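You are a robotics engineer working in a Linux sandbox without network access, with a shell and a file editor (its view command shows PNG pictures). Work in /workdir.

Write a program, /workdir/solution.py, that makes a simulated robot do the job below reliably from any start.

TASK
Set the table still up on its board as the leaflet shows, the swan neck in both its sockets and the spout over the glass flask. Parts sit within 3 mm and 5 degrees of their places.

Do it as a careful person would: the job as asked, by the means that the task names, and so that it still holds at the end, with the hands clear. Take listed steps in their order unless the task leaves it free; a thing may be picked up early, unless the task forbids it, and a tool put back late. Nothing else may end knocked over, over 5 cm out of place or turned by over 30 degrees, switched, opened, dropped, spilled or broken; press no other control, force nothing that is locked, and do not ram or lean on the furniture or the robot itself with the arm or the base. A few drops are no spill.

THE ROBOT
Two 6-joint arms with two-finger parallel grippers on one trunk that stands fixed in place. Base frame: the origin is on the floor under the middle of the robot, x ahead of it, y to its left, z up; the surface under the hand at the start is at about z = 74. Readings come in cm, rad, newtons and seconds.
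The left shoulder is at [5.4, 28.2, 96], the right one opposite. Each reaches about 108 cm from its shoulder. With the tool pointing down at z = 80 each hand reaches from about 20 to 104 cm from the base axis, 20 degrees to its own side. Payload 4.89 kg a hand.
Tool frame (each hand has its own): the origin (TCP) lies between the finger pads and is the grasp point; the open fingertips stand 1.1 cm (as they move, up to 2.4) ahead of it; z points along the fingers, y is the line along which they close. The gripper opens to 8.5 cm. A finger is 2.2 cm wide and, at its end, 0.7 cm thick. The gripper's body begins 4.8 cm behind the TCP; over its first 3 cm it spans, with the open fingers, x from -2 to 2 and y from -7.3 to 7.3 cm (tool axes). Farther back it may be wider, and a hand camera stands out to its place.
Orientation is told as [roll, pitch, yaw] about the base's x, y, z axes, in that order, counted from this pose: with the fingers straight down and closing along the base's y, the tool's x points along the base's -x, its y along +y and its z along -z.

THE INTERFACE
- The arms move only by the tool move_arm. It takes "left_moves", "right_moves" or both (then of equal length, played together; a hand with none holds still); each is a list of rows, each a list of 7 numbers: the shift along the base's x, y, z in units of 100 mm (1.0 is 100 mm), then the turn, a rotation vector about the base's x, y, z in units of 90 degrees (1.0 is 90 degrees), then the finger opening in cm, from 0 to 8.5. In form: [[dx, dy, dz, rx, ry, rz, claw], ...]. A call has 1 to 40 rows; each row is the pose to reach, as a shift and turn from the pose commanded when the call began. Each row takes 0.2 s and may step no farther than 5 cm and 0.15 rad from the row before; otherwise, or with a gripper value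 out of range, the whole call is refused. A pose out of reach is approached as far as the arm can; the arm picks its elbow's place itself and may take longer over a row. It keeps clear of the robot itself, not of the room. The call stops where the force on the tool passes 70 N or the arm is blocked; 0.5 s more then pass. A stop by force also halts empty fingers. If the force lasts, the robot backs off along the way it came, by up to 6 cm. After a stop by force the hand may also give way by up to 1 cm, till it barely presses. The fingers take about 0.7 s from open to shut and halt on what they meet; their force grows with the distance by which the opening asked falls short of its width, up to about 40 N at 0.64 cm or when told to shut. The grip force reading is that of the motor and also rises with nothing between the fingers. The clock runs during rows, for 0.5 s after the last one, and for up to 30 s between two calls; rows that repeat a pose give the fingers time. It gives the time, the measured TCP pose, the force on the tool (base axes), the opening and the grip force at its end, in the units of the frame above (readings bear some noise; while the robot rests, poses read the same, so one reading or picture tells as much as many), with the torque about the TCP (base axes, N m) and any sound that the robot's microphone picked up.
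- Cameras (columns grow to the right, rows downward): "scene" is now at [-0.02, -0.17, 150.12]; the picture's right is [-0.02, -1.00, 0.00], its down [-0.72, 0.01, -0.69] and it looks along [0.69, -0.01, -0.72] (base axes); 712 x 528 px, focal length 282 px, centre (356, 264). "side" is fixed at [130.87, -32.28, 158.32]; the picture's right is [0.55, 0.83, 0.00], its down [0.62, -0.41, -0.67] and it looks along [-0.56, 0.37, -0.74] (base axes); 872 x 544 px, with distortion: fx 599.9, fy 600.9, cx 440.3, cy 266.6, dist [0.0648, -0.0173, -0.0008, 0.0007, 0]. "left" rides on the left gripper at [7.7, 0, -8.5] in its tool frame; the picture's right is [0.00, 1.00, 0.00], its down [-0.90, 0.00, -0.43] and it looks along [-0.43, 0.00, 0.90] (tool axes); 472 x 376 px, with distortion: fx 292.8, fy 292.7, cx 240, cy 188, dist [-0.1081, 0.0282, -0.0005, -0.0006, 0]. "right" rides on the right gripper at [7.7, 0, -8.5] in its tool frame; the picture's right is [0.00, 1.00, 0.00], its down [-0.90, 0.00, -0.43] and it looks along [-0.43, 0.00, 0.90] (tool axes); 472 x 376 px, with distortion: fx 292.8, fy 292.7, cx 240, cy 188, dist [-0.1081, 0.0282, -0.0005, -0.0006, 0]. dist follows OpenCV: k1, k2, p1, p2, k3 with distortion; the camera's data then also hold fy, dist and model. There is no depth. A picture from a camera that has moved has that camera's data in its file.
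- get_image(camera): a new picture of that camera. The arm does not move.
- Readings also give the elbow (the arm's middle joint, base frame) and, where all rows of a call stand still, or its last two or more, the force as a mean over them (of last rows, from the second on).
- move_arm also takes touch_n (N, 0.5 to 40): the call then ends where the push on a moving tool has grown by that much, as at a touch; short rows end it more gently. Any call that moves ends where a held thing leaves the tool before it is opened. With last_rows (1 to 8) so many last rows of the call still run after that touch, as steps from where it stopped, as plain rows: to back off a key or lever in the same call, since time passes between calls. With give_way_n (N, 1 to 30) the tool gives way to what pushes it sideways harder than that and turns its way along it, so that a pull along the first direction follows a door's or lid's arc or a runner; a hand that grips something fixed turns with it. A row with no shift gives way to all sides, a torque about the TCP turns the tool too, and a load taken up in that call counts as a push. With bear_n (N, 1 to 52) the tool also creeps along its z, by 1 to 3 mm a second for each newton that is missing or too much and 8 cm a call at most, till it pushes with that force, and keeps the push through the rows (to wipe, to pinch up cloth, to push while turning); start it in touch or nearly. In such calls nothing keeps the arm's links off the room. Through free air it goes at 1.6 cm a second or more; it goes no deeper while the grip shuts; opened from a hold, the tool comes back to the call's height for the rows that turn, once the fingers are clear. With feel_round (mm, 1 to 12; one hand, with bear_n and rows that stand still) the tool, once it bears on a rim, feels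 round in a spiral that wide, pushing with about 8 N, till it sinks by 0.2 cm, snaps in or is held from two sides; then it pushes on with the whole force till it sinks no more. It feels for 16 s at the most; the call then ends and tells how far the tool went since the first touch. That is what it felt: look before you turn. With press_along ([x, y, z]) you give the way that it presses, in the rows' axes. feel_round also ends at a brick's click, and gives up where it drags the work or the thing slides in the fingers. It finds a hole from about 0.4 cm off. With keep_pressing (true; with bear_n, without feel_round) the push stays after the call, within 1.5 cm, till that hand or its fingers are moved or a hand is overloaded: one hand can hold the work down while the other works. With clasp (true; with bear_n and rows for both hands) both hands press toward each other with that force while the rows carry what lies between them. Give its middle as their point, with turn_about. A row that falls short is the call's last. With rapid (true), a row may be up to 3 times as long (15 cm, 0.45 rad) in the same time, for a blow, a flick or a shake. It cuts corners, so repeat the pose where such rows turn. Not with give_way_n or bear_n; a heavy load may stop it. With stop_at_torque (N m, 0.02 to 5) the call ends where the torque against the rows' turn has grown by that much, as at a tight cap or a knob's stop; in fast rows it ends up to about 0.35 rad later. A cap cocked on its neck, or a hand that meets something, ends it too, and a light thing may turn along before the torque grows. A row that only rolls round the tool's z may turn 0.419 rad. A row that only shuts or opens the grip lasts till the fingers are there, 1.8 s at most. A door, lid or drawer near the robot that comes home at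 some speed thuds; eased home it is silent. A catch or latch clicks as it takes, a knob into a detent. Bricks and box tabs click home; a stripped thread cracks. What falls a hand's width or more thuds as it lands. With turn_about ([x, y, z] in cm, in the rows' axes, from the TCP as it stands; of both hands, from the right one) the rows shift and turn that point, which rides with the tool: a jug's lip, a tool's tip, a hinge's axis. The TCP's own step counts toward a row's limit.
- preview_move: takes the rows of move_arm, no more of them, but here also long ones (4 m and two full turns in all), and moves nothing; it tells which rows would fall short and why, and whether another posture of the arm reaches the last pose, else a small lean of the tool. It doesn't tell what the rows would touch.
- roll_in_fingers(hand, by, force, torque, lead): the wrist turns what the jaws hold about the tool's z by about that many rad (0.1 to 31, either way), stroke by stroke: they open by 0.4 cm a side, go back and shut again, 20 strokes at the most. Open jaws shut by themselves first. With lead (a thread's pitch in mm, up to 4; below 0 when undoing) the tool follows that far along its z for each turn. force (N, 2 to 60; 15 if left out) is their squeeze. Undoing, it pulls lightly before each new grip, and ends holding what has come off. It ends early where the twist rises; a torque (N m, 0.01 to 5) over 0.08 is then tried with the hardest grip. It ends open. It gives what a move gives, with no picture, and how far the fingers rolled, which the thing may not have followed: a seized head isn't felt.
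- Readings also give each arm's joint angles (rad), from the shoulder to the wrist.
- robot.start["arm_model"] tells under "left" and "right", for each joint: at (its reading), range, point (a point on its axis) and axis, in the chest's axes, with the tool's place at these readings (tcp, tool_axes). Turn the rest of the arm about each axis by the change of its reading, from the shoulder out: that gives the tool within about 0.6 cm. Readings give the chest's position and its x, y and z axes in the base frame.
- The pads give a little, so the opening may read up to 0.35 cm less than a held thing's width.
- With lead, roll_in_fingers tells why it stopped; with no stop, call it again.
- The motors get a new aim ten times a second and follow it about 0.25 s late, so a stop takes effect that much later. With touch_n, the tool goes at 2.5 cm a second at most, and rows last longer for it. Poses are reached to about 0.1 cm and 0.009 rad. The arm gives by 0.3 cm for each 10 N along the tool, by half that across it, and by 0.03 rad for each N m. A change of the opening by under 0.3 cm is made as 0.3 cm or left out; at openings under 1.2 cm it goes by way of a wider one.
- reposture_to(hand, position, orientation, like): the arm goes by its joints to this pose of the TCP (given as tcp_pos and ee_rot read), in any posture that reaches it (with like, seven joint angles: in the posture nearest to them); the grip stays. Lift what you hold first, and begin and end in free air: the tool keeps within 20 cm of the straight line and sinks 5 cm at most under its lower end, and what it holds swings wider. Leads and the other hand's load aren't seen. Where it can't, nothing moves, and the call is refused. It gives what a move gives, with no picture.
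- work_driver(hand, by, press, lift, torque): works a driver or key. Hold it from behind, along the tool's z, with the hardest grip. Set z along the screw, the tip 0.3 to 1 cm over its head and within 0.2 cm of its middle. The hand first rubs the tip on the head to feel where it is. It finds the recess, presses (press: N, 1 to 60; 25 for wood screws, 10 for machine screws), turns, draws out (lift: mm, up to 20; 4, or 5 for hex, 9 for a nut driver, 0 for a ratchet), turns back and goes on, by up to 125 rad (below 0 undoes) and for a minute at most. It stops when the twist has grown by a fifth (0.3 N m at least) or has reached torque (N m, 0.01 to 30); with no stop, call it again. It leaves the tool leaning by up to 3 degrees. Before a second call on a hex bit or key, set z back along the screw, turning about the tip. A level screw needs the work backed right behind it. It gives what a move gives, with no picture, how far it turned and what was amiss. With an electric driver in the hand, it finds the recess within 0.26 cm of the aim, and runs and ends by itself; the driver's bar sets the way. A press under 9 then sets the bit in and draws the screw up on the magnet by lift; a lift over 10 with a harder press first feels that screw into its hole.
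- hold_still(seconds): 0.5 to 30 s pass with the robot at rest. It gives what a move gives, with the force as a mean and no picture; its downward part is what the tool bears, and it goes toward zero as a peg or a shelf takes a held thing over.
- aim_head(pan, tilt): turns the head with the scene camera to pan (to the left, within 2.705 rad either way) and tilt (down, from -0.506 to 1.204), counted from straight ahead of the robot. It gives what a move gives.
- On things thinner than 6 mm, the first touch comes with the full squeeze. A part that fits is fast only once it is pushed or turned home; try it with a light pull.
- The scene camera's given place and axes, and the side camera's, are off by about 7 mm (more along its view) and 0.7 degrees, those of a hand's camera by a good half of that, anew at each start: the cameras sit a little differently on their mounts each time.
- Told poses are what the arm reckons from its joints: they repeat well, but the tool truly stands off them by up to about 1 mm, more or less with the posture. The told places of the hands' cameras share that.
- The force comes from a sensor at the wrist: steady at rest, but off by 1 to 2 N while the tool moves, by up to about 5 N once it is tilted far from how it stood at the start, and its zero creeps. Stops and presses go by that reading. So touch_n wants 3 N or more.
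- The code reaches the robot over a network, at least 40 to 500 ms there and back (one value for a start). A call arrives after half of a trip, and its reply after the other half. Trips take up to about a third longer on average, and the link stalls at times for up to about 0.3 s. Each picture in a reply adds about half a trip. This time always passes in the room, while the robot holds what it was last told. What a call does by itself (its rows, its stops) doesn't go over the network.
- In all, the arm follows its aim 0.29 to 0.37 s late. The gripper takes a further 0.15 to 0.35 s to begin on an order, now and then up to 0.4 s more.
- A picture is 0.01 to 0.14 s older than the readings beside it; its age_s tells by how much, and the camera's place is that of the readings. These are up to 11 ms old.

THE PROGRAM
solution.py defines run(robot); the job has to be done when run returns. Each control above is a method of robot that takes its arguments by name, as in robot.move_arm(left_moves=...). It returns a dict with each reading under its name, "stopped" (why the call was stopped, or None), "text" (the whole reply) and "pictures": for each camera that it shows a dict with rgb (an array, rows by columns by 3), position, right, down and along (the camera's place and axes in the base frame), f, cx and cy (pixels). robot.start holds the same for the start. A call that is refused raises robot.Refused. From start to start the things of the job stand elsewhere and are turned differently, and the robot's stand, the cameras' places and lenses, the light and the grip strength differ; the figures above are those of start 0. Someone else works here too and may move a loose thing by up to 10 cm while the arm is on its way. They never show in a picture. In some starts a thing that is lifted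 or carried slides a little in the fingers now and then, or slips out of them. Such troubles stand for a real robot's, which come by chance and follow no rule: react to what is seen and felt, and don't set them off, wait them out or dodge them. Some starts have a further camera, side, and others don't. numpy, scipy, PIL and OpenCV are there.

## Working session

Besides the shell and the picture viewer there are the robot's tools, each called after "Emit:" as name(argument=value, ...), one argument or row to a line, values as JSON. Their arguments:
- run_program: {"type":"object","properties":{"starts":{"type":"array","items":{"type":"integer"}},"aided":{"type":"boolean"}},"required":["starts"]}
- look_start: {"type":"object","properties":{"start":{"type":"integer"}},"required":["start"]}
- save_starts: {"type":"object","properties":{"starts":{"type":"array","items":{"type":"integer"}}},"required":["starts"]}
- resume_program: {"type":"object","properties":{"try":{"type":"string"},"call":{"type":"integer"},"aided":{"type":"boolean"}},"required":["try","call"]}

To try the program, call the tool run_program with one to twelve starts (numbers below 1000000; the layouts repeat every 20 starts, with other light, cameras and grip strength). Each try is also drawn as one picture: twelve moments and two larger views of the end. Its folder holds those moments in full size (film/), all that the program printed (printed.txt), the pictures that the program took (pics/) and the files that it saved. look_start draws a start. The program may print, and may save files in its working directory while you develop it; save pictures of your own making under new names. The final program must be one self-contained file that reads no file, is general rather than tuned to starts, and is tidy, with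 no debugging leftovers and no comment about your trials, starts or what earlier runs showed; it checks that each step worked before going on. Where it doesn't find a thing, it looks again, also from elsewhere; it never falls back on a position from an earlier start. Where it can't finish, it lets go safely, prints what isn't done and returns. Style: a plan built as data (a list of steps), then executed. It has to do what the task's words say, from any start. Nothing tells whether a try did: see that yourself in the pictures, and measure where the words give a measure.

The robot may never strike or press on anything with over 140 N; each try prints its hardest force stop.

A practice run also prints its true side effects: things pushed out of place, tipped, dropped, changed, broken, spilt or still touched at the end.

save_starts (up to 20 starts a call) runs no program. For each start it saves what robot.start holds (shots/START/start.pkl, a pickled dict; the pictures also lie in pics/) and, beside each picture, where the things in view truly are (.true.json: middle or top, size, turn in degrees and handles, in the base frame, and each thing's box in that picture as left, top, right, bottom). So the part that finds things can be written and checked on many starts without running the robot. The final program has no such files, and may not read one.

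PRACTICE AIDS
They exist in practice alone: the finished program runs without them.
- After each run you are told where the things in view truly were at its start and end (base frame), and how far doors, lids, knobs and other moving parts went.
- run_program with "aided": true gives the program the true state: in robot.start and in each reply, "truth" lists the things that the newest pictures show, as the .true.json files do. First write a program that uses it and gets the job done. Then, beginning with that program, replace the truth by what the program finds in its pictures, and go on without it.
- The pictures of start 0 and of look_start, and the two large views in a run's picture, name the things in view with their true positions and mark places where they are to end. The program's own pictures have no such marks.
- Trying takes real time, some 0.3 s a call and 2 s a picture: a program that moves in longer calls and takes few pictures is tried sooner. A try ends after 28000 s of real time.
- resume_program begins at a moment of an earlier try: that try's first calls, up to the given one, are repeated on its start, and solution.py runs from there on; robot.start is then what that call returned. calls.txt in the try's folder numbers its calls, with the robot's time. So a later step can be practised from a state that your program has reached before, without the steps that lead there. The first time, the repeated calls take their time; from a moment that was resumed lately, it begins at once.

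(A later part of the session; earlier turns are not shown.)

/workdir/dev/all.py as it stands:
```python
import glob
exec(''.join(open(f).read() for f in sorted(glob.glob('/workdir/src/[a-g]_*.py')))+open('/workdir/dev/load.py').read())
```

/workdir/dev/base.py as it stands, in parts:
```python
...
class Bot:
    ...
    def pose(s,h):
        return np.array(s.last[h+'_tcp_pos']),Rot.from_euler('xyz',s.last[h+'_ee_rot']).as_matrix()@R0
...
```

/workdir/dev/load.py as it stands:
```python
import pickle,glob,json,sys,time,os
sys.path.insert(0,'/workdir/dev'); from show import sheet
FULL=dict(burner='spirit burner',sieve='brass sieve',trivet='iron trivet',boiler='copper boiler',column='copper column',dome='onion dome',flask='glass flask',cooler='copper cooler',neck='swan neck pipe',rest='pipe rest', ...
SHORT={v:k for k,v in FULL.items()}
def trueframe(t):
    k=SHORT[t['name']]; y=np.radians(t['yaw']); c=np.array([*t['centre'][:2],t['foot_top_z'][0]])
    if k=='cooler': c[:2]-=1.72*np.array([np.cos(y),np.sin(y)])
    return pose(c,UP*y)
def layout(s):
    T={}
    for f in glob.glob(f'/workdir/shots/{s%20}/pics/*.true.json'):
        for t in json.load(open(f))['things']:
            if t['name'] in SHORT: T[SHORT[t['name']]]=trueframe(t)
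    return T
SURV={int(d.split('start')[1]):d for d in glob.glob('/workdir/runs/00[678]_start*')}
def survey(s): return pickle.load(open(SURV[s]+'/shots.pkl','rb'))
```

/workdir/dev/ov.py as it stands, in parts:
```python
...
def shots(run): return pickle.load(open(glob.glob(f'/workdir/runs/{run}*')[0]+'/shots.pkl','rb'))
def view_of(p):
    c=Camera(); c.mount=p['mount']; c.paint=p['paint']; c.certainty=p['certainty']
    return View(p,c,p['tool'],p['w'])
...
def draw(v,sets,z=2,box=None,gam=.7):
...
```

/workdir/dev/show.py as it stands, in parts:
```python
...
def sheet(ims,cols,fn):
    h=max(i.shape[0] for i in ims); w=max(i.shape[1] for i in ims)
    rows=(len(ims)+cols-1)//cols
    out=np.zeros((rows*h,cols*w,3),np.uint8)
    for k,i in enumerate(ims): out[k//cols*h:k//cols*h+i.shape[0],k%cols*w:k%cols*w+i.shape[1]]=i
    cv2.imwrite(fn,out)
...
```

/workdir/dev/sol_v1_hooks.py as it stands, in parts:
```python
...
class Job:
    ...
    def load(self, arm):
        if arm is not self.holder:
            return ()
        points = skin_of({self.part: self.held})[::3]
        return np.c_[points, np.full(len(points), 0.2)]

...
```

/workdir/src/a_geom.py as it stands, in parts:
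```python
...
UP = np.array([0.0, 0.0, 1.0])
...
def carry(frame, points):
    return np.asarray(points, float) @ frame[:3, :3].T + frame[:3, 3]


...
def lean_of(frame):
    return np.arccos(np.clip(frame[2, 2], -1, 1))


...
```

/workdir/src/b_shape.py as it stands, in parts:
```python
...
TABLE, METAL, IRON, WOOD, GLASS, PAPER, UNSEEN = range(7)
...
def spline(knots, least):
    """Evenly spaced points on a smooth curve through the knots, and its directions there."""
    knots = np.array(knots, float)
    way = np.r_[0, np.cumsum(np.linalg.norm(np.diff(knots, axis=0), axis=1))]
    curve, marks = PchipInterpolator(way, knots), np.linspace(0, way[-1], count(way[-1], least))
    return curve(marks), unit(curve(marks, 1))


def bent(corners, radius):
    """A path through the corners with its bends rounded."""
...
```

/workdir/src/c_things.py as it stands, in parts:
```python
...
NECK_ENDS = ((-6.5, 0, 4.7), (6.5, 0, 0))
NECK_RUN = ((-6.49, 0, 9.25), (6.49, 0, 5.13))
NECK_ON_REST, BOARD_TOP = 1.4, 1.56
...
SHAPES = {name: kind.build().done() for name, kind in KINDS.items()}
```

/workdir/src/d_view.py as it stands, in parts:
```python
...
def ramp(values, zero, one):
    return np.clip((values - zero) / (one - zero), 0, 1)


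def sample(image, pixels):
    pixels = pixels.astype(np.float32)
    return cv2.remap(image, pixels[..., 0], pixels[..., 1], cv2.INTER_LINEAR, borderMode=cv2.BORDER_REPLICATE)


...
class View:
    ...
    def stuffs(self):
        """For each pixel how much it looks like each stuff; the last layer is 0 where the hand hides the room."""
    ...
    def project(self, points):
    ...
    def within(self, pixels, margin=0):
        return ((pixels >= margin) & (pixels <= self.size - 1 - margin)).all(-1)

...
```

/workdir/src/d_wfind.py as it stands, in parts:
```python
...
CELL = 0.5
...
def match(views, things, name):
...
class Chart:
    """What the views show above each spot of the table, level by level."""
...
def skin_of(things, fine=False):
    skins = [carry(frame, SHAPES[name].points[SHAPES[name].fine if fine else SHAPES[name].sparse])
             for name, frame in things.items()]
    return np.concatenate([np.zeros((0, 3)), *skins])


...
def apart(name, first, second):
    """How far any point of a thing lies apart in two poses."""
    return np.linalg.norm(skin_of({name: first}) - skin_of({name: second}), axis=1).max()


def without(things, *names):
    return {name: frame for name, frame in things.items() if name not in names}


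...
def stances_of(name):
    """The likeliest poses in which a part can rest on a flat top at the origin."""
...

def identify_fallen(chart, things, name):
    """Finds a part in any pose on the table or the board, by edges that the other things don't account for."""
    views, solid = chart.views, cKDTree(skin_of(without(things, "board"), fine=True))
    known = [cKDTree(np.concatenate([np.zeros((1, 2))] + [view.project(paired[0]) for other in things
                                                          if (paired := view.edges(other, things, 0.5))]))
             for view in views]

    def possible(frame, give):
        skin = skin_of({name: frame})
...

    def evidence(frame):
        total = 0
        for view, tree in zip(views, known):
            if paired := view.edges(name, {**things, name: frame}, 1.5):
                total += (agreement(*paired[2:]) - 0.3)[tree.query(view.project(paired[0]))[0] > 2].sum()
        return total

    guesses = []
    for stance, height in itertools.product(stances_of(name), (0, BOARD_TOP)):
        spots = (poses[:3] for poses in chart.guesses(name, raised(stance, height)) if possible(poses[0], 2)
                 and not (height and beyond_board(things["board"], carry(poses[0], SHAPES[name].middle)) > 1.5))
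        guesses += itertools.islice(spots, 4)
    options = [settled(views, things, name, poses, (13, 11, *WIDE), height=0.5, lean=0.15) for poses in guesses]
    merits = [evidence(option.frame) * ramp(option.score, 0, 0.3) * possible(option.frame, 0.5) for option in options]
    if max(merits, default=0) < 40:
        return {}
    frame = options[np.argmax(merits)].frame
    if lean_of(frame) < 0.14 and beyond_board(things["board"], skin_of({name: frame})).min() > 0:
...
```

```bash
cd /workdir; awk '/== neck/{f=1} f' runs/023_start25/log.txt | grep -vE "sweep|look_round" | sed -E 's/ F \[.*\] M \[[^]]*\]//' | cut -c1-200 | tail -n +22 | head -130
```

```text
   NOTE search neck err [4.53, 2.11, 2.06] 0.2 lean 95 False
== neck
324   move r 29 approach/travel t 676.1 [67.61, 4.29, 80.63] w 8.53 0.1  
325   look 102 approach TRUE [70.0, -1.7, 74.8] y115 t97 z73.1
   refind 0 neck err [4.53, 2.11, 2.05] 0.1 [0.42, 0.42, 0.78, 0.63, 201.0]
   move right cost 7.8 tilt 45 w 1.0 False
326   move r 1 take t 677.8 [67.59, 4.36, 80.62] w 3.16 0.0  
327   move r 12 take t 681.0 [67.52, 4.37, 76.51] w 3.16 0.0  
328   look 103 take TRUE [70.0, -1.7, 74.8] y115 t97 z73.1
   refind 0 neck err [4.94, 2.27, 2.06] -0.6 [0.55, 0.6, 0.68, 0.73, 173.0]
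329   move r 1 take t 682.6 [67.54, 4.37, 76.57] w 1.08 38.7  
330   hold r 0 take t 683.7 [67.54, 4.37, 76.57] w 1.08 39.4  
331   look 104 take TRUE [69.6, -1.7, 74.8] y112 t96 z73.1
332   move r 7 take t 685.9 [67.51, 4.35, 78.55] w 1.08 39.6  TRUE [69.5, -1.7, 76.8] y112 t96 z75.1 inhand [1.9, -6.3, 0.8]
333   move r 40 put_down/travel t 694.8 [70.16, -40.57, 84.94] w 1.08 39.3  TRUE [75.8, -37.2, 84.7] y-132 t12 z79.4 inhand [1.8, -6.3, 0.9]
334   move r 10 put_down/travel t 697.4 [70.53, -46.0, 82.87] w 1.08 38.7  TRUE [75.2, -41.3, 83.0] y-118 t3 z77.8 inhand [1.7, -6.3, 0.8]
335   move r 28 put_down/lower t 703.8 [70.52, -45.87, 79.81] w 1.12 38.8 stopped in row 28 (right hand): touch's line, as far along as the tool got TRUE [75.2, -41.3, 80.3] y-119 t1 z75.4 inhand [2.0
336   hold r 0 put_down/lower t 704.9 [70.5, -45.89, 79.89] w 1.12 38.7  TRUE [75.1, -41.3, 80.3] y-119 t1 z75.4 inhand [1.9, -6.2, 0.7]
   lower high -0.48 xy [0.01, 0.05] turn [0.007, -0.006, 0.001]
337   move r 1 put_down/let_go t 706.2 [70.51, -45.87, 79.79] w 2.2 0.0  
338   hold r 0 put_down/let_go t 707.2 [70.51, -45.87, 79.8] w 2.2 0.0  
339   move r 11 put_down/let_go t 710.1 [70.49, -45.9, 89.41] w 2.2 0.1  
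   NOTE search neck err [0.18, 0.0, -0.0] 0.0 lean 0 False
== neck
352   move r 32 approach/travel t 746.4 [75.43, -41.6, 100.17] w 8.53 0.1  
353   look 108 approach TRUE [75.3, -41.6, 80.2] y-117 t0 z75.4
   refind 0 neck err [0.18, 0.0, -0.0] 0.0 [0.73, 0.74, 0.77, 0.94, 138.0]
354   move r 11 approach/travel t 749.6 [75.45, -41.61, 89.63] w 8.53 0.1  
355   look 109 approach TRUE [75.3, -41.6, 80.2] y-117 t0 z75.4
   refind 0 neck err [0.14, 0.01, -0.0] -0.3 [0.63, 0.63, 0.74, 0.88, 186.0]
   move right cost 1.4 tilt 27 w 1.0 True
356   move r 1 take t 751.5 [75.45, -41.61, 89.65] w 3.2 0.1  
357   move r 16 take t 755.3 [75.4, -41.59, 83.57] w 3.2 0.2  
358   look 110 take TRUE [75.3, -41.6, 80.2] y-117 t0 z75.4
   refind 0 neck err [0.14, 0.03, -0.0] -0.4 [0.59, 0.55, 0.63, 0.91, 245.0]
359   move r 1 take t 757.2 [75.41, -41.59, 83.58] w 1.08 38.7  
360   hold r 0 take t 758.3 [75.41, -41.59, 83.58] w 1.08 38.7  
361   look 111 take TRUE [75.3, -41.6, 80.2] y-117 t0 z75.4
362   move r 7 take t 760.6 [75.42, -41.57, 85.51] w 1.08 39.3  TRUE [75.3, -41.6, 82.2] y-117 t0 z77.4 inhand [1.6, 0.1, 2.9]
363   move r 28 seat/hover/travel t 767.1 [93.63, -12.04, 100.49] w 1.08 38.9  TRUE [93.6, -12.0, 97.2] y-171 t0 z92.3 inhand [1.5, 0.1, 2.9]
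364   look 112 seat/hover/line_up TRUE [93.6, -12.0, 97.2] y-171 t0 z92.3 inhand [1.5, 0.1, 2.9]
   line_up neck err [0.08, -0.07, 0.01] 0.3 dome err [0.12, 0.05, 0.06]  cooler err [0.25, 0.05, 0.05] -0.0
365   move r 1 seat/hover t 768.8 [93.62, -12.07, 100.49] w 1.08 38.7  TRUE [93.5, -12.0, 97.2] y-171 t0 z92.3 inhand [1.6, 0.1, 2.9]
366   move r 30 seat/lower t 774.9 [93.6, -12.12, 97.79] w 1.08 38.5 stopped in row 28 (right hand): touch's line, as far along as the tool got TRUE [93.5, -12.1, 94.4] y-171 t0 z89.6 inhand [1.6, 0.0
367   hold r 0 seat/lower t 775.9 [93.61, -12.12, 97.79] w 1.08 38.6  TRUE [93.5, -12.1, 94.4] y-171 t0 z89.6 inhand [1.6, 0.0, 3.0]
   lower high -0.04 xy [-0.03, -0.05] turn [0.003, -0.001, -0.004]
368   look 113 seat TRUE [93.5, -12.1, 94.4] y-171 t0 z89.6 inhand [1.6, 0.0, 3.0]
   NOTE slid [0.49, 0.03, 0.73] [-0.0, 0.5, 0.1]
369   move r 11 seat t 779.4 [93.65, -12.1, 101.42] w 1.08 38.9  TRUE [93.6, -12.1, 98.1] y-171 t0 z93.2 inhand [1.5, -0.0, 2.9]
370   move r 28 seat/show/travel t 785.8 [61.58, 0.03, 95.01] w 1.08 38.9  TRUE [61.5, 0.0, 91.7] y-145 t0 z86.8 inhand [1.6, 0.0, 2.9]
371   move l 17 seat/show t 789.8 [51.23, 14.74, 107.65] w 8.53 0.1  TRUE [61.5, 0.0, 91.7] y-145 t0 z86.9 inhand [-2.3, 0.0, 23.9]
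372   look 114 seat/show TRUE [61.5, 0.0, 91.7] y-145 t0 z86.9 inhand [1.6, 0.0, 2.9]
373   look 115 seat/show TRUE [61.5, 0.0, 91.7] y-145 t0 z86.9 inhand [-2.3, 0.0, 23.9]
374   move l 1 seat/show/park t 790.9 [51.3, 14.77, 108.01] w 8.53 0.0  TRUE [61.5, 0.0, 91.7] y-145 t0 z86.9 inhand [-2.0, -0.0, 24.2]
375   move l 17 seat/show/park t 794.9 [38.06, 61.95, 111.95] w 8.53 0.1  TRUE [61.5, 0.0, 91.7] y-145 t0 z86.9 inhand [-23.5, -62.0, 20.0]
   NOTE show neck err [0.05, 0.01, -0.03] 0.6
376   move r 27 seat/hover/travel t 801.6 [93.72, -12.08, 100.47] w 1.08 38.5  TRUE [93.7, -12.1, 97.1] y-170 t1 z92.2 inhand [1.6, -0.0, 3.0]
377   look 116 seat/hover/line_up TRUE [93.7, -12.1, 97.1] y-170 t1 z92.2 inhand [1.6, -0.0, 3.0]
   line_up neck err [0.03, 0.04, 0.13] -0.1 dome err [0.15, 0.03, 0.06]  cooler err [0.28, 0.08, 0.05] -0.0
378   move r 1 seat/hover t 803.2 [93.73, -12.1, 100.45] w 1.08 38.2  TRUE [93.7, -12.1, 97.1] y-169 t1 z92.2 inhand [1.6, -0.0, 3.0]
379   move r 30 seat/lower t 809.2 [93.65, -12.03, 97.8] w 1.08 39.1 stopped in row 27 (right hand): touch's line, as far along as the tool got TRUE [93.6, -12.0, 94.4] y-169 t0 z89.6 inhand [1.6, 0.0
380   hold r 0 seat/lower t 810.2 [93.73, -12.04, 97.81] w 1.08 38.4  TRUE [93.6, -12.0, 94.4] y-169 t0 z89.6 inhand [1.7, 0.1, 3.0]
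   lower high 0.02 xy [0.01, 0.04] turn [0.0, 0.004, -0.003]
381   look 117 seat TRUE [93.6, -12.0, 94.4] y-169 t0 z89.6 inhand [1.7, 0.1, 3.0]
   NOTE slid [0.44, 0.04, 1.07] [0.0, -0.7, 0.2]
382   move r 11 seat t 813.7 [93.72, -12.03, 101.63] w 1.08 39.5  TRUE [93.7, -12.0, 98.3] y-169 t0 z93.4 inhand [1.5, 0.0, 2.9]
383   move r 23 seat/show/travel t 819.1 [61.59, -0.04, 95.27] w 1.04 39.0  TRUE [61.2, -0.2, 92.0] y-145 t7 z86.3 inhand [1.9, 0.1, 2.7]
384   move l 17 seat/show t 823.1 [51.28, 14.74, 107.62] w 8.53 0.0  TRUE [61.2, -0.3, 92.0] y-145 t7 z86.3 inhand [-2.6, -0.6, 23.7]
385   look 118 seat/show TRUE [61.2, -0.3, 92.0] y-145 t7 z86.3 inhand [1.9, 0.0, 2.7]
386   look 119 seat/show TRUE [61.2, -0.3, 92.0] y-145 t7 z86.3 inhand [-2.6, -0.6, 23.7]
387   move l 1 seat/show/park t 824.2 [51.28, 14.73, 107.97] w 8.53 0.1  TRUE [61.2, -0.2, 92.0] y-145 t7 z86.3 inhand [-2.2, -0.5, 23.9]
388   move l 17 seat/show/park t 828.2 [38.05, 61.98, 111.96] w 8.53 0.0  TRUE [61.2, -0.2, 92.0] y-145 t7 z86.3 inhand [-23.1, -62.3, 19.7]
   NOTE show neck err [0.18, 0.04, 0.21] 0.2
389   move r 23 seat/hover/travel t 834.0 [93.79, -12.09, 101.14] w 1.04 39.4  TRUE [93.5, -12.1, 97.8] y-170 t8 z92.0 inhand [1.9, 0.0, 2.8]
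390   look 120 seat/hover/line_up TRUE [93.5, -12.1, 97.8] y-170 t8 z92.0 inhand [1.9, 0.0, 2.8]
   line_up neck err [0.28, 0.0, 0.38] -0.3 dome err [0.18, -0.06, 0.06]  cooler err [0.24, 0.05, 0.05] -0.0
391   move r 1 seat/hover t 835.6 [93.83, -12.06, 101.1] w 1.04 38.7  TRUE [93.5, -12.1, 97.8] y-172 t8 z92.0 inhand [1.9, -0.0, 2.8]
392   move r 30 seat/lower t 839.3 [93.78, -12.04, 99.75] w 1.04 38.7 stopped in row 15 (right hand): touch's line, as far along as the tool got TRUE [93.4, -12.1, 96.5] y-172 t7 z90.7 inhand [1.9, -0
393   hold r 0 seat/lower t 840.3 [93.78, -12.04, 99.75] w 1.04 38.6  TRUE [93.4, -12.0, 96.5] y-172 t8 z90.7 inhand [1.9, 0.1, 2.7]
394   move r 10 seat/lower t 843.0 [93.71, -12.15, 98.31] w 1.04 38.7  TRUE [93.2, -12.2, 95.1] y-172 t5 z89.6 inhand [2.0, 0.0, 2.6]
   lower high -0.10 xy [-0.06, -0.09] turn [-0.003, 0.003, 0.006]
395   look 121 seat TRUE [93.2, -12.2, 95.1] y-172 t5 z89.6 inhand [2.0, 0.0, 2.6]
   NOTE slid [0.1, 0.0, 0.37] [0.0, -0.5, 0.1]
396   move r 10 seat t 846.2 [93.75, -12.09, 100.94] w 1.04 38.5  TRUE [93.3, -12.2, 97.7] y-172 t5 z92.3 inhand [1.9, -0.0, 2.7]
397   move r 23 seat/show/travel t 851.6 [61.6, 0.02, 94.77] w 1.04 39.3  TRUE [61.1, -0.2, 91.5] y-145 t4 z86.1 inhand [2.0, 0.1, 2.6]
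398   move l 17 seat/show t 855.7 [51.15, 14.77, 107.34] w 8.53 0.1  TRUE [61.1, -0.2, 91.5] y-145 t4 z86.1 inhand [-2.4, -0.5, 23.8]
399   look 122 seat/show TRUE [61.1, -0.2, 91.5] y-145 t4 z86.1 inhand [2.0, 0.1, 2.6]
400   look 123 seat/show TRUE [61.1, -0.2, 91.5] y-145 t4 z86.1 inhand [-2.4, -0.5, 23.8]
401   move l 1 seat/show/park t 856.7 [51.16, 14.78, 108.0] w 8.53 0.3  TRUE [61.1, -0.2, 91.5] y-145 t4 z86.1 inhand [-1.9, -0.5, 24.3]
402   move l 17 seat/show/park t 860.8 [37.99, 61.94, 112.02] w 8.53 0.0  TRUE [61.1, -0.2, 91.5] y-145 t4 z86.1 inhand [-23.5, -62.0, 20.4]
   NOTE show neck err [0.14, 0.02, 0.24] -0.1
   TROUBLE the neck does not go in
403   move r 20 unload/put_down/travel t 865.9 [75.46, -41.57, 86.09] w 1.04 38.4  TRUE [75.3, -41.9, 82.9] y-118 t7 z77.2 inhand [1.9, 0.0, 2.6]
404   move r 27 unload/put_down/lower t 868.4 [75.46, -41.55, 85.31] w 1.04 38.6 stopped in row 10 (right hand): touch's line, as far along as the tool got TRUE [75.2, -41.8, 82.1] y-118 t6 z76.4 inha
405   hold r 0 unload/put_down/lower t 869.4 [75.46, -41.54, 85.31] w 1.04 38.6  TRUE [75.2, -41.8, 82.1] y-118 t6 z76.5 inhand [1.9, 0.1, 2.6]
406   move r 10 unload/put_down/lower t 872.1 [75.53, -41.54, 84.09] w 1.04 38.7  TRUE [75.2, -41.9, 80.9] y-118 t5 z75.4 inhand [2.0, 0.1, 2.6]
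407   move r 10 unload/put_down/lower t 874.8 [75.54, -41.55, 84.09] w 1.04 38.8  TRUE [75.3, -41.9, 80.9] y-118 t5 z75.4 inhand [1.9, 0.0, 2.6]
   lower high 0.25 xy [0.1, 0.04] turn [-0.006, 0.006, -0.003]
408   move r 1 unload/put_down/let_go t 876.4 [75.54, -41.55, 84.1] w 2.24 0.1  
409   hold r 0 unload/put_down/let_go t 877.5 [75.54, -41.55, 84.1] w 2.24 0.1  
410   move r 8 unload/put_down/let_go t 879.8 [75.44, -41.52, 89.59] w 2.24 0.0  
   NOTE search neck err [0.09, 0.47, 0.6] 1.0 lean 5 False
== neck
423   move r 32 approach/travel t 911.9 [75.41, -41.98, 101.1] w 8.53 0.0  
424   look 127 approach TRUE [75.3, -41.9, 80.9] y-118 t5 z75.4
   refind 0 neck err [0.07, 0.44, 0.6] 0.8 [0.74, 0.76, 0.8, 0.96, 135.0]
425   move r 11 approach/travel t 915.1 [75.36, -42.06, 90.64] w 8.53 0.0  
426   look 128 approach TRUE [75.3, -41.9, 80.9] y-118 t5 z75.4
   refind 0 neck err [0.05, 0.44, 0.6] 0.6 [0.67, 0.66, 0.74, 0.84, 186.0]
   move right cost 1.5 tilt 25 w 1.0 True
427   move r 1 take t 916.9 [75.36, -42.07, 90.65] w 3.2 0.1  
428   move r 16 take t 920.7 [75.35, -42.06, 84.17] w 3.2 0.1  
429   look 129 take TRUE [75.3, -41.9, 80.9] y-118 t5 z75.4
   refind 0 neck err [0.05, 0.45, 0.6] 0.5 [0.5, 0.51, 0.66, 0.89, 269.0]
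430   move r 1 take t 922.6 [75.35, -42.06, 84.17] w 1.08 38.4  
431   hold r 0 take t 923.7 [75.35, -42.06, 84.17] w 1.08 38.6  
432   look 130 take TRUE [75.3, -41.9, 80.9] y-118 t5 z75.4
433   move r 7 take t 926.0 [75.36, -42.05, 86.11] w 1.08 39.1  TRUE [75.3, -41.9, 82.8] y-118 t5 z77.3 inhand [1.3, 0.0, 3.0]
434   move r 28 seat/hover/travel t 932.5 [93.78, -12.0, 100.52] w 1.08 38.5  TRUE [93.6, -12.0, 97.2] y-171 t1 z92.3 inhand [1.4, 0.0, 3.0]
435   look 131 seat/hover/line_up TRUE [93.6, -12.0, 97.2] y-171 t1 z92.2 inhand [1.4, 0.0, 3.0]
   line_up neck err [0.11, 0.01, 0.13] 1.0 dome err [0.17, -0.05, 0.06]  cooler err [0.24, -0.06, 0.05] -0.0
436   move r 1 seat/hover t 934.1 [93.78, -12.02, 100.52] w 1.08 39.1  TRUE [93.6, -12.0, 97.2] y-171 t1 z92.3 inhand [1.4, 0.0, 3.0]
437   move r 30 seat/lower t 940.2 [93.74, -12.0, 97.82] w 1.08 39.1 stopped in row 27 (right hand): touch's line, as far along as the tool got TRUE [93.5, -12.0, 94.5] y-171 t1 z89.6 inhand [1.4, 0.0
438   hold r 0 seat/lower t 941.2 [93.74, -12.0, 97.82] w 1.08 39.3  TRUE [93.5, -12.0, 94.5] y-171 t1 z89.6 inhand [1.4, 0.0, 3.0]
   lower high -0.02 xy [-0.05, 0.02] turn [0.002, 0.003, -0.0]
439   look 132 seat TRUE [93.5, -12.0, 94.5] y-171 t1 z89.6 inhand [1.4, 0.0, 3.0]
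440   move r 1 seat/let_go t 943.1 [93.74, -12.0, 97.82] w 2.12 0.0  
441   hold r 0 seat/let_go t 944.2 [93.74, -12.0, 97.82] w 2.12 0.0  
442   move r 9 seat/let_go t 946.6 [93.73, -12.02, 104.01] w 2.12 0.0  
443   look 133 seat/inspect TRUE [93.5, -12.0, 94.4] y-170 t0 z89.6
```

```bash
cd /workdir; cat dev/ov.py; cat dev/det.py; python dev/ov.py 023_start25 118 119 121 122 123 117
```

```text
# overlay helper: python dev/ov.py RUN idx [idx..]  (draws true poses in green, believed in red)
exec(open('/workdir/dev/all.py').read())
def shots(run): return pickle.load(open(glob.glob(f'/workdir/runs/{run}*')[0]+'/shots.pkl','rb'))
def view_of(p):
    c=Camera(); c.mount=p['mount']; c.paint=p['paint']; c.certainty=p['certainty']
    return View(p,c,p['tool'],p['w'])
def truth_of(p): return {SHORT[t['name']]:trueframe(t) for t in p['truth'] or [] if t['name'] in SHORT}
def believed(p):
    T=dict(p['things'])
    if p['held'] is not None: T[p['part']]=p['tool']@p['held']
    return T
def draw(v,sets,z=2,box=None,gam=.7):
    im=(255*(v.rgb[...,::-1]/255.)**gam).astype(np.uint8); im=cv2.resize(im,None,fx=z,fy=z,interpolation=cv2.INTER_CUBIC)
    for T,col in sets:
        for k in T:
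            e=v.edges(k,T,1.5)
            if e is None: continue
            for q in v.project(e[0]): cv2.circle(im,tuple(np.round(((q+.5)*z-.5)*8).astype(int)),6,col,-1,cv2.LINE_AA,3)
    if box is not None: im=im[int(box[1]*z):int(box[3]*z),int(box[0]*z):int(box[2]*z)]
    return im[::-1,::-1] if v.tool is not None else im
if __name__=='__main__' and len(sys.argv)>2 and sys.argv[0].endswith('ov.py'):
    S=shots(sys.argv[1]); ims=[]
    for i in sys.argv[2:]:
        p=S[int(i.rstrip('tn'))]; v=view_of(p)
        ims.append(draw(v,[] if i.endswith('n') else [(truth_of(p),(0,255,0))] if i.endswith('t') else [(believed(p),(0,0,255))],1.7))
    sheet(ims,2,'/workdir/dev/a.png')
exec(open('dev/all.py').read())
def views_of(s):
    cams={k:Camera() for k in('left','right','scene')}
    return cams,[View(p,cams[p['cam']],p['tool']) for p in survey(s)]
def err(k,f,T):
    if k not in T: return np.nan,np.nan
    fold=KINDS[k].fold
    return gap_xy(f,T[k]), 0 if not fold else np.degrees(wrapped(yaw_of(f)-yaw_of(T[k]),2*np.pi/fold))
if __name__=='__main__':
  for s in map(int,sys.argv[1:]):
    t=time.time(); cams,V=views_of(s); T=layout(s); C=Chart(V)
    print('start',s)
    for k in KINDS:
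        G=C.guesses(k)
        print('  ',k.ljust(8),' | '.join('%.2f %.1f %.0f'%(v,*err(k,f,T)) for v,f in G))
    print(time.time()-t)
    sheet([cv2.resize((255*C.level(l)[::-1,::-1,k].clip(0,1)).astype(np.uint8),None,fx=1.6,fy=1.6)[...,None].repeat(3,2) for l,k in((0,0),(1,1),(3,1),(3,2),(1,3),(1,4),(1,5),(8,5))],4,'dev/a.png')
```

View /workdir/dev/a.png

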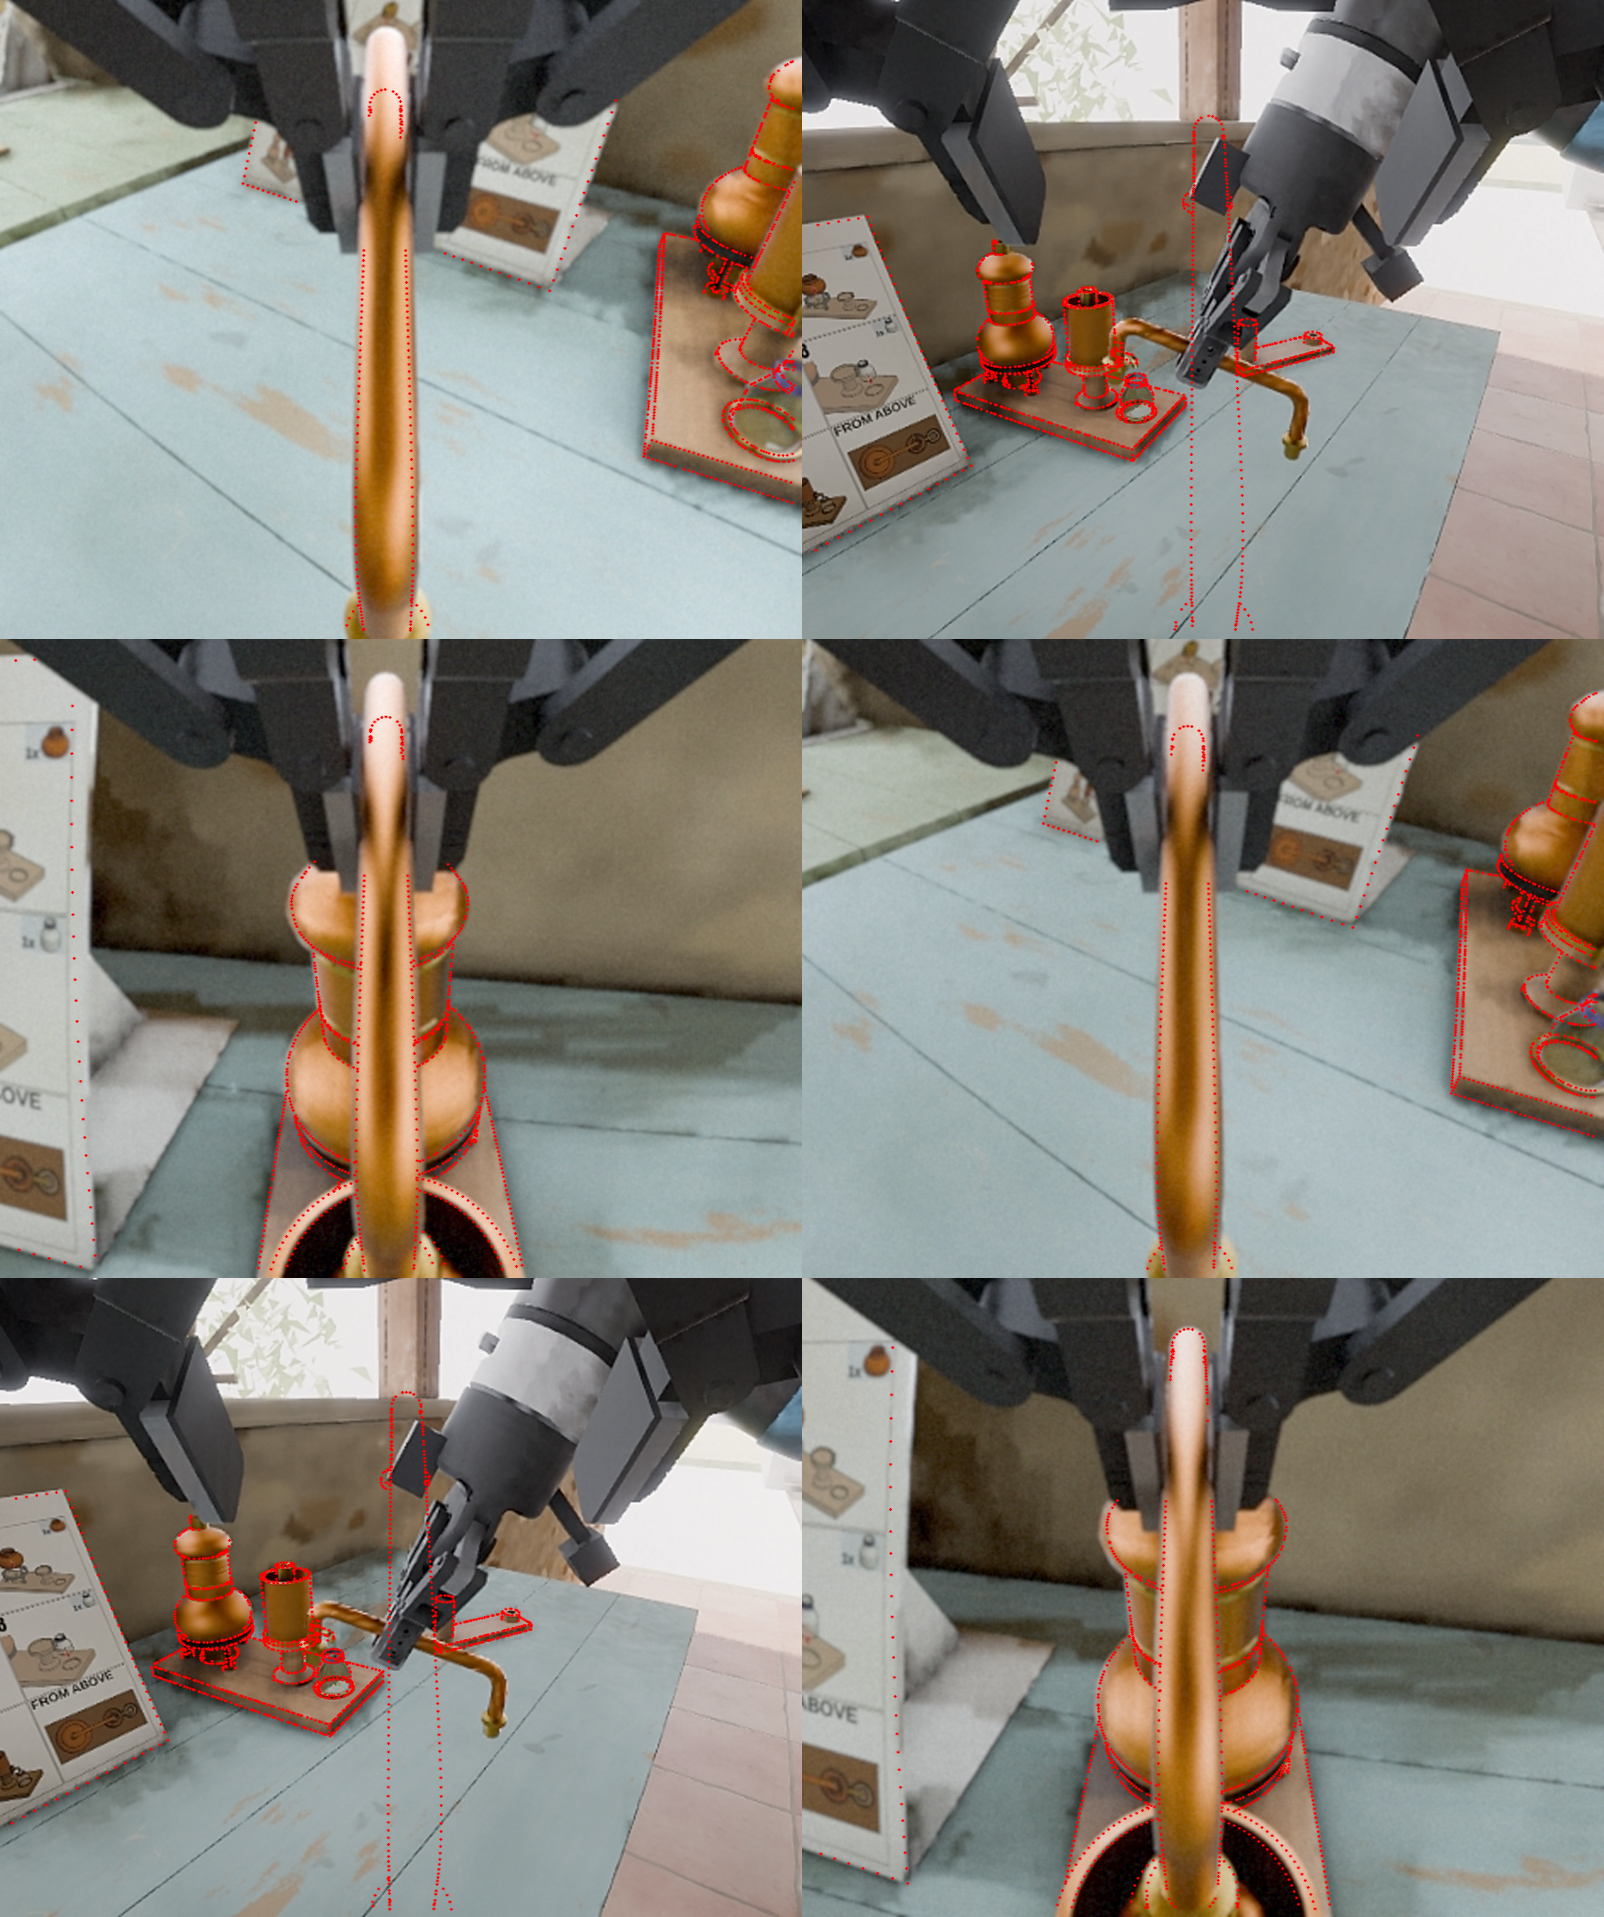

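```bash
cd /workdir; grep -E "look" runs/023_start28/log.txt | tail -n 90 | head -14 | cut -c1-120;  grep -E "look" runs/023_start21/log.txt | awk '$3>=124 && $3<=128' | cut -c1-120; python - <<'E'
exec(open('dev/ov.py').read())
A=shots('023_start28'); B=shots('023_start21'); C=shots('022_start28')
ims=[draw(view_of(p),[],1.15) for p in A[111:114]+B[125:128]+C[99:102]]
sheet(ims,3,'dev/a.png')
E
```

```text
459   look 140 search/sweep TRUE [69.7, -27.8, 75.7] y-64 t119 z71.5
461   look 141 search/sweep TRUE [69.7, -27.8, 75.7] y-64 t119 z71.5
463   look 142 search/sweep TRUE [69.7, -27.8, 75.7] y-64 t119 z71.5
465   look 143 search/sweep TRUE [69.7, -27.8, 75.7] y-64 t119 z71.5
467   look 144 search/sweep TRUE [69.7, -27.8, 75.7] y-64 t119 z71.5
469   look 145 search/sweep TRUE [69.7, -27.8, 75.7] y-64 t119 z71.5
471   look 146 search/sweep TRUE [69.7, -27.8, 75.7] y-64 t119 z71.5
473   move r 19 search/look_round/travel t 1095.0 [60.59, -29.07, 101.53] F [-0.1, -0.2, 0.1] M [0.03, -0.04, 0.02] w 8.
474   move r 1 search/look_round t 1095.9 [60.59, -29.09, 101.53] F [0.0, -0.4, 0.1] M [0.07, -0.02, 0.02] w 8.48 0.1  
475   hold r 0 search/look_round t 1097.0 [60.59, -29.09, 101.53] F [0.0, -0.5, 0.1] M [0.08, -0.03, 0.01] w 8.48 0.1  
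476   look 147 search/look_round TRUE [69.7, -27.8, 75.7] y-64 t119 z71.5
477   move r 18 search/look_round/travel t 1101.4 [66.85, -33.7, 101.54] F [-0.3, 0.1, 0.1] M [-0.04, -0.05, 0.02] w 8.4
478   move r 1 search/look_round t 1102.4 [66.83, -33.71, 101.52] F [-0.1, 0.2, -0.3] M [-0.04, -0.03, 0.0] w 8.48 0.0  
479   hold r 0 search/look_round t 1103.4 [66.83, -33.71, 101.52] F [-0.2, 0.0, -0.1] M [-0.01, -0.04, 0.01] w 8.48 0.0 
420   look 124 seat/inspect TRUE [74.6, 10.5, 93.0] y110 t14 z86.6
424   look 125 search/look_round TRUE [74.6, 10.5, 93.0] y110 t14 z86.6
428   look 126 search/look_round TRUE [74.6, 10.5, 93.0] y110 t14 z86.6
432   look 127 search/look_round TRUE [74.6, 10.5, 93.0] y110 t14 z86.6
435   look 128 search/sweep TRUE [74.6, 10.5, 93.0] y110 t14 z86.6
```

View /workdir/dev/a.png

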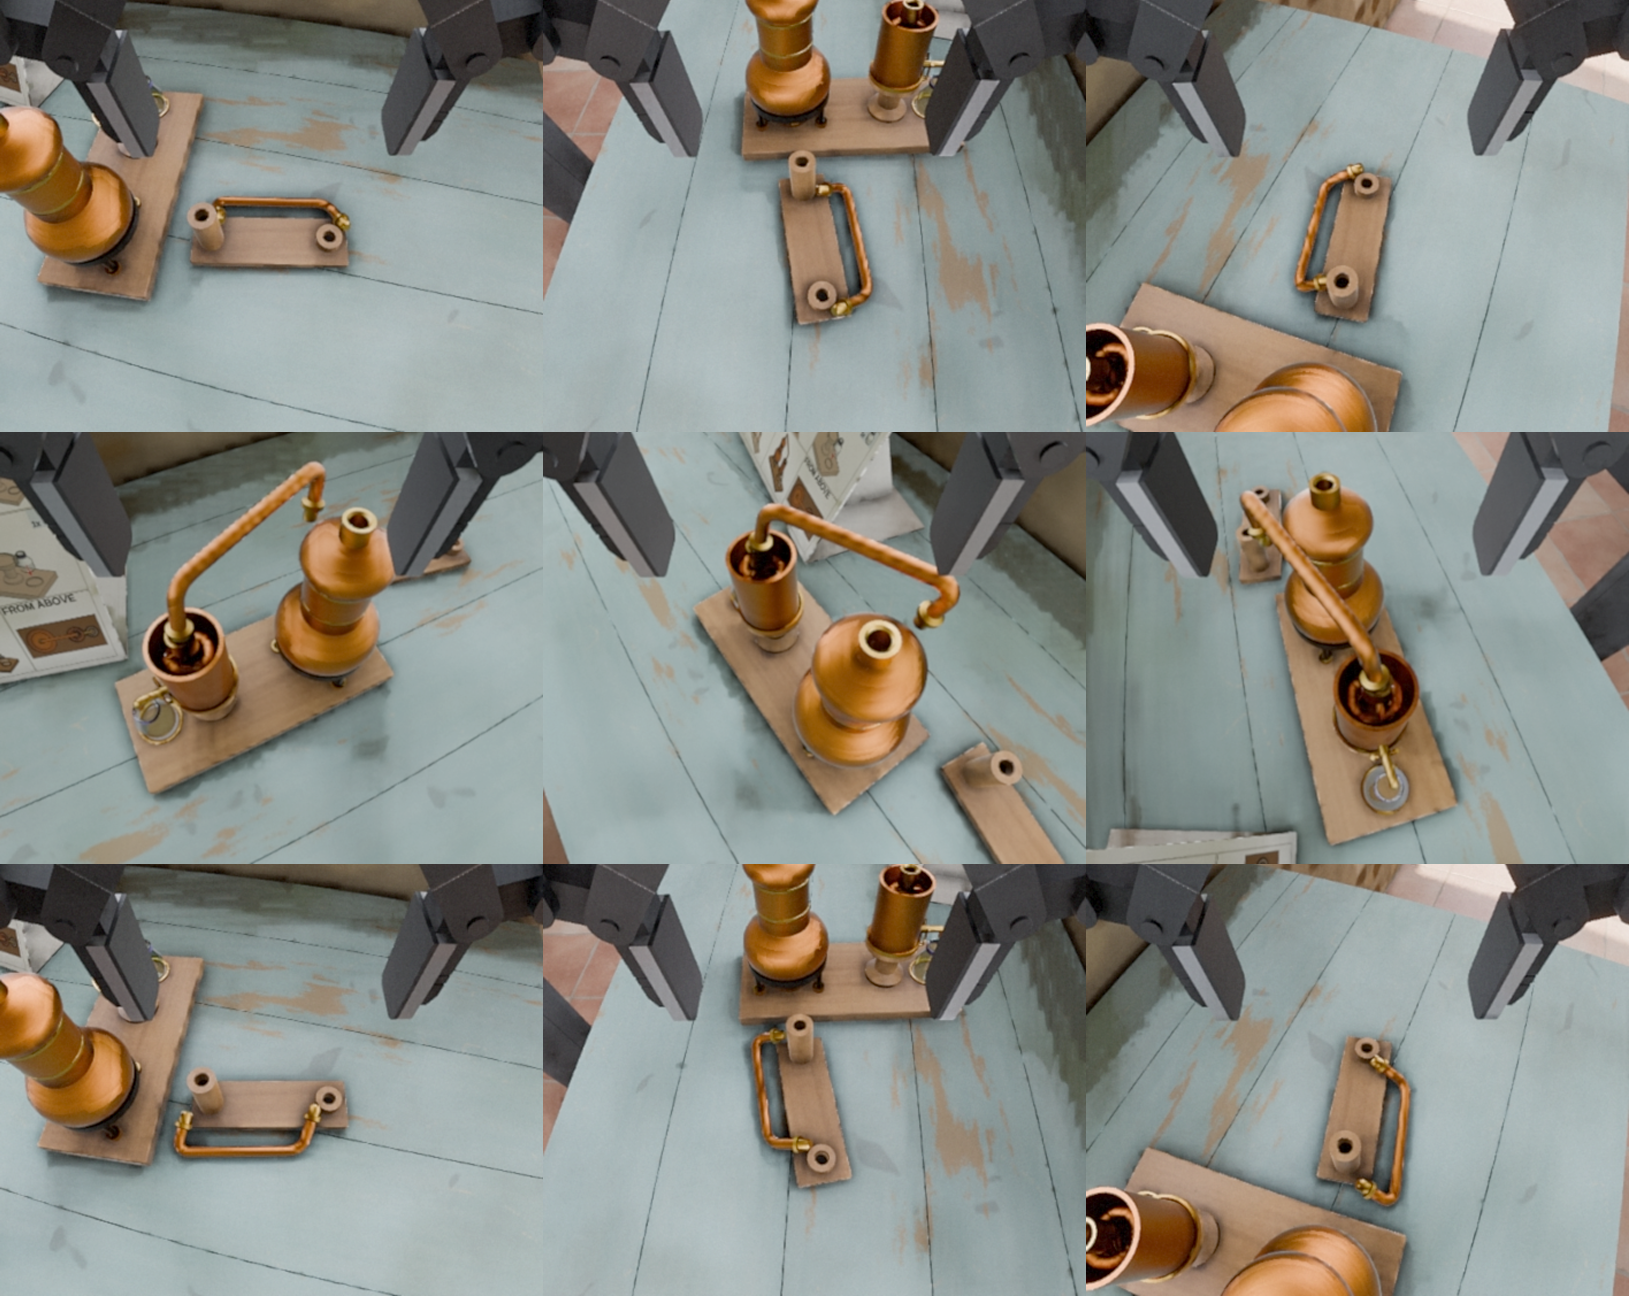

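```bash
cd /workdir; rm -rf /tmp/src_bak_2; cp -r src /tmp/src_bak_2; cat dev/all.py dev/base.py | head -50; python - <<'E'
import re
p='/workdir/src/d_wfind.py'; s=open(p).read()
new='''def neck_guesses(chart, things):
    """Poses of the neck along which the views show copper that none of the things accounts for."""
    spots = chart.spots[:, :, None] + np.arange(0, 28, CELL)[:, None] * UP
    known = skin_of({name: frame for name, frame in things.items() if SHAPES[name].stuff[0] == METAL}, fine=True)
    total = 0
    for view in chart.views:
        free, pixels = np.ones(view.size[::-1], np.float32), view.project(known)
        free[tuple(np.round(pixels[view.within(pixels)]).astype(int).T[::-1])] = 0
        layers = np.dstack([ramp(view.stuffs[..., METAL], 0.4, 0.9), view.stuffs[..., UNSEEN]])
        pixels = view.project(spots.reshape(len(spots), -1, 3))
        total += sample(layers * cv2.erode(free, np.ones((5, 5)))[..., None], pixels) * view.within(pixels)[..., None]
    copper = np.pad((total[..., 0] / (total[..., 1] + 0.4)).reshape(spots.shape[:3]) ** 2, 20)
    copper = ndimage.maximum_filter(copper, 2) + copper
    middle = np.mean(NECK_RUN, 0)
    line = spline(bent([NECK_ENDS[0], *NECK_RUN, NECK_ENDS[1]], 1.56), 2)[0][::5] - middle
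    turns = Rotation.random(6000, random_state=0).as_matrix()
    offsets = np.round(line @ turns.transpose(0, 2, 1) / CELL).astype(int) @ (np.array(copper.strides) // copper.itemsize)
    options = []
    for seed in np.argsort(-copper.ravel())[:1500]:
        scores = copper.ravel()[seed + offsets].mean(1)
        place = spots[0, 0, 0] + CELL * (np.array(np.unravel_index(seed, copper.shape)) - 20)
        options.append((scores.max(), pose(place, Rotation.from_matrix(turns[scores.argmax()]).as_rotvec()) @ pose(-middle)))
    chosen = []
    for _, frame in sorted(options, key=lambda option: -option[0]):
        if len(chosen) < 12 and all(apart("neck", frame, other) > 1.5 for other in chosen):
            chosen.append(frame)
    return [[frame] for frame in chosen]


def identify_fallen('''
s=s.replace('def identify_fallen(',new,1)
s=s.replace('''    guesses = []
    for stance, height in itertools.product(stances_of(name), (0, BOARD_TOP)):
''','''    guesses = neck_guesses(chart, things) if name == "neck" else []
    for stance, height in () if guesses else itertools.product(stances_of(name), (0, BOARD_TOP)):
''')
open(p,'w').write(s)
E
cat > /tmp/t17.py <<'E'
exec(open('dev/ov.py').read())
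def cases():
    for run in sorted(glob.glob('runs/02[0-9]_*')):
        try: S=pickle.load(open(run+'/shots.pkl','rb'))
        except Exception: continue
        seen=set()
        for i,p in enumerate(S[:-2]):
            if p['part']=='neck' and all(q['tag']=='search/look_round' for q in S[i:i+3]) and S[i-1]['tag']!='search/look_round':
                t=[t for q in S[i:i+3] for t in q['truth'] or [] if t['name']=='swan neck pipe']
                if t and t[0]['tilt']>3 and tuple(t[0]['centre']) not in seen:
                    seen.add(tuple(t[0]['centre'])); yield run[5:],i,S[i:i+3],t[0]
if __name__=='__main__':
  for run,i,P,t in cases():
    if sys.argv[1:] and not any(a in run for a in sys.argv[1:]): continue
    V=[view_of(p) for p in P]; T=without(P[0]['things'],'neck'); c=np.array(t['centre']); t0=time.time()
    ch=Chart(V,c[:2]-27,c[:2]+33,on_wood=True)
    G=neck_guesses(ch,T); t1=time.time()
    f=identify_fallen(ch,T,'neck').get('neck')
    d=lambda f:'%.2f t%.0f'%(np.linalg.norm(carry(f,SHAPES['neck'].middle)-c),np.degrees(lean_of(f)))
    print(run,i,'t%d'%t['tilt'],'| guess',d(G[0][0]),'|',d(f)+' e%.2f'%match(V,{**T,'neck':f},'neck').edges if f is not None else 'NONE','%.1f %.1fs'%(t1-t0,time.time()-t1),flush=True)
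E
python /tmp/t17.py
```

```text
import glob
exec(''.join(open(f).read() for f in sorted(glob.glob('/workdir/src/[a-g]_*.py')))+open('/workdir/dev/load.py').read())
import numpy as np, pickle, time
from scipy.spatial.transform import Rotation as Rot
R0=np.diag([-1.,1,-1])
def rz(a): return Rot.from_euler('z',a).as_matrix()
def ry(a): return Rot.from_euler('y',a).as_matrix()
def rx(a): return Rot.from_euler('x',a).as_matrix()
CAM=np.array([7.7,0,-8.5])
class Bot:
    def __init__(s,robot):
        s.r=robot; s.last=robot.start; s.grip={'left':8.5,'right':8.5}; s.shots=[]
    def pose(s,h):
        return np.array(s.last[h+'_tcp_pos']),Rot.from_euler('xyz',s.last[h+'_ee_rot']).as_matrix()@R0
    def go(s,h,p=None,R=None,g=None,step=4.,turn=.13,**kw):
        p0,Ra=s.pose(h)
        p=p0 if p is None else np.array(p,float); R=Ra if R is None else R
        if g is not None: s.grip[h]=g
        d=p-p0; w=Rot.from_matrix(R@Ra.T).as_rotvec()
        n=int(max(1,np.ceil(np.linalg.norm(d)/step),np.ceil(np.linalg.norm(w)/turn)))
        rows=[[*(d*k/n/10),*(w*k/n/(np.pi/2)),s.grip[h]] for k in range(1,n+1)]
        rows=[[float(v) for v in r] for r in rows]
        t=time.time()
        s.last=s.r.move_arm(**{h+'_moves':rows},**kw)
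        p1,R1=s.pose(h)
        print('go',h,np.round(p,2),'err',np.round(p1-p,2),round(np.linalg.norm(Rot.from_matrix(R@R1.T).as_rotvec()),3),s.last['stopped'],list(s.last.get('pictures',{})),'F',s.last[h+'_wrist_force'],'w',s.last[h+'_grip_width'],s.last[h+'_grip_force'],'t',s.last['time'],round(time.time()-t,1))
        return s.last
    def shot(s,h,tag):
        r=s.r.get_image(camera=h)
        p=dict(r['pictures'][h]); p['tag']=tag; p['cam']=h; p['truth']=r.get('truth'); p['tcp']=s.pose(h) if h in s.grip else None
        s.shots.append(p); s.lastimg=r
        return p
    def save(s): pickle.dump(s.shots,open('shots.pkl','wb'))
    def view(s,h,target,az,el,dist,tag):
        # camera looks along azimuth az, el below the horizon
        R=rz(np.radians(az))@ry(-np.radians(64.43-el))@R0
        along=R@np.array([-.4316,0,.902])
        s.go(h,np.array(target)-along*dist-R@CAM,R)
        return s.shot(h,tag)
022_start21 99 t97 | guess 0.61 t84 | 0.21 t94 e0.78 1.0 2.5s
022_start25 96 t97 | guess 0.45 t95 | 0.20 t91 e0.71 1.0 2.6s
022_start25 102 t97 | guess 0.75 t91 | 0.16 t97 e0.76 1.0 2.6s
022_start25 108 t97 | guess 0.39 t91 | 0.34 t89 e0.68 1.0 2.4s
022_start28 99 t116 | guess 0.55 t117 | 0.17 t123 e0.73 1.0 2.8s
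022_start28 108 t97 | guess 0.20 t99 | 0.21 t98 e0.73 0.9 2.6s
022_start28 114 t7 | guess 0.61 t5 | 2.24 t0 e0.37 1.0 3.3s
023_start21 116 t97 | guess 0.72 t112 | 0.12 t100 e0.71 1.0 2.5s
023_start21 125 t14 | guess 2.03 t39 | 0.54 t27 e0.53 0.9 2.9s
023_start25 99 t97 | guess 0.57 t97 | 0.36 t94 e0.76 1.0 2.3s
023_start25 124 t5 | guess 0.77 t4 | 2.23 t0 e0.43 0.9 2.8s
023_start28 93 t97 | guess 1.59 t136 | 0.21 t92 e0.75 0.9 2.5s
023_start28 99 t97 | guess 0.30 t111 | 0.23 t92 e0.76 0.9 2.7s
023_start28 105 t114 | guess 0.31 t111 | 0.12 t112 e0.77 0.9 2.7s
023_start28 111 t119 | guess 0.47 t121 | 0.11 t119 e0.77 0.9 2.8s
```

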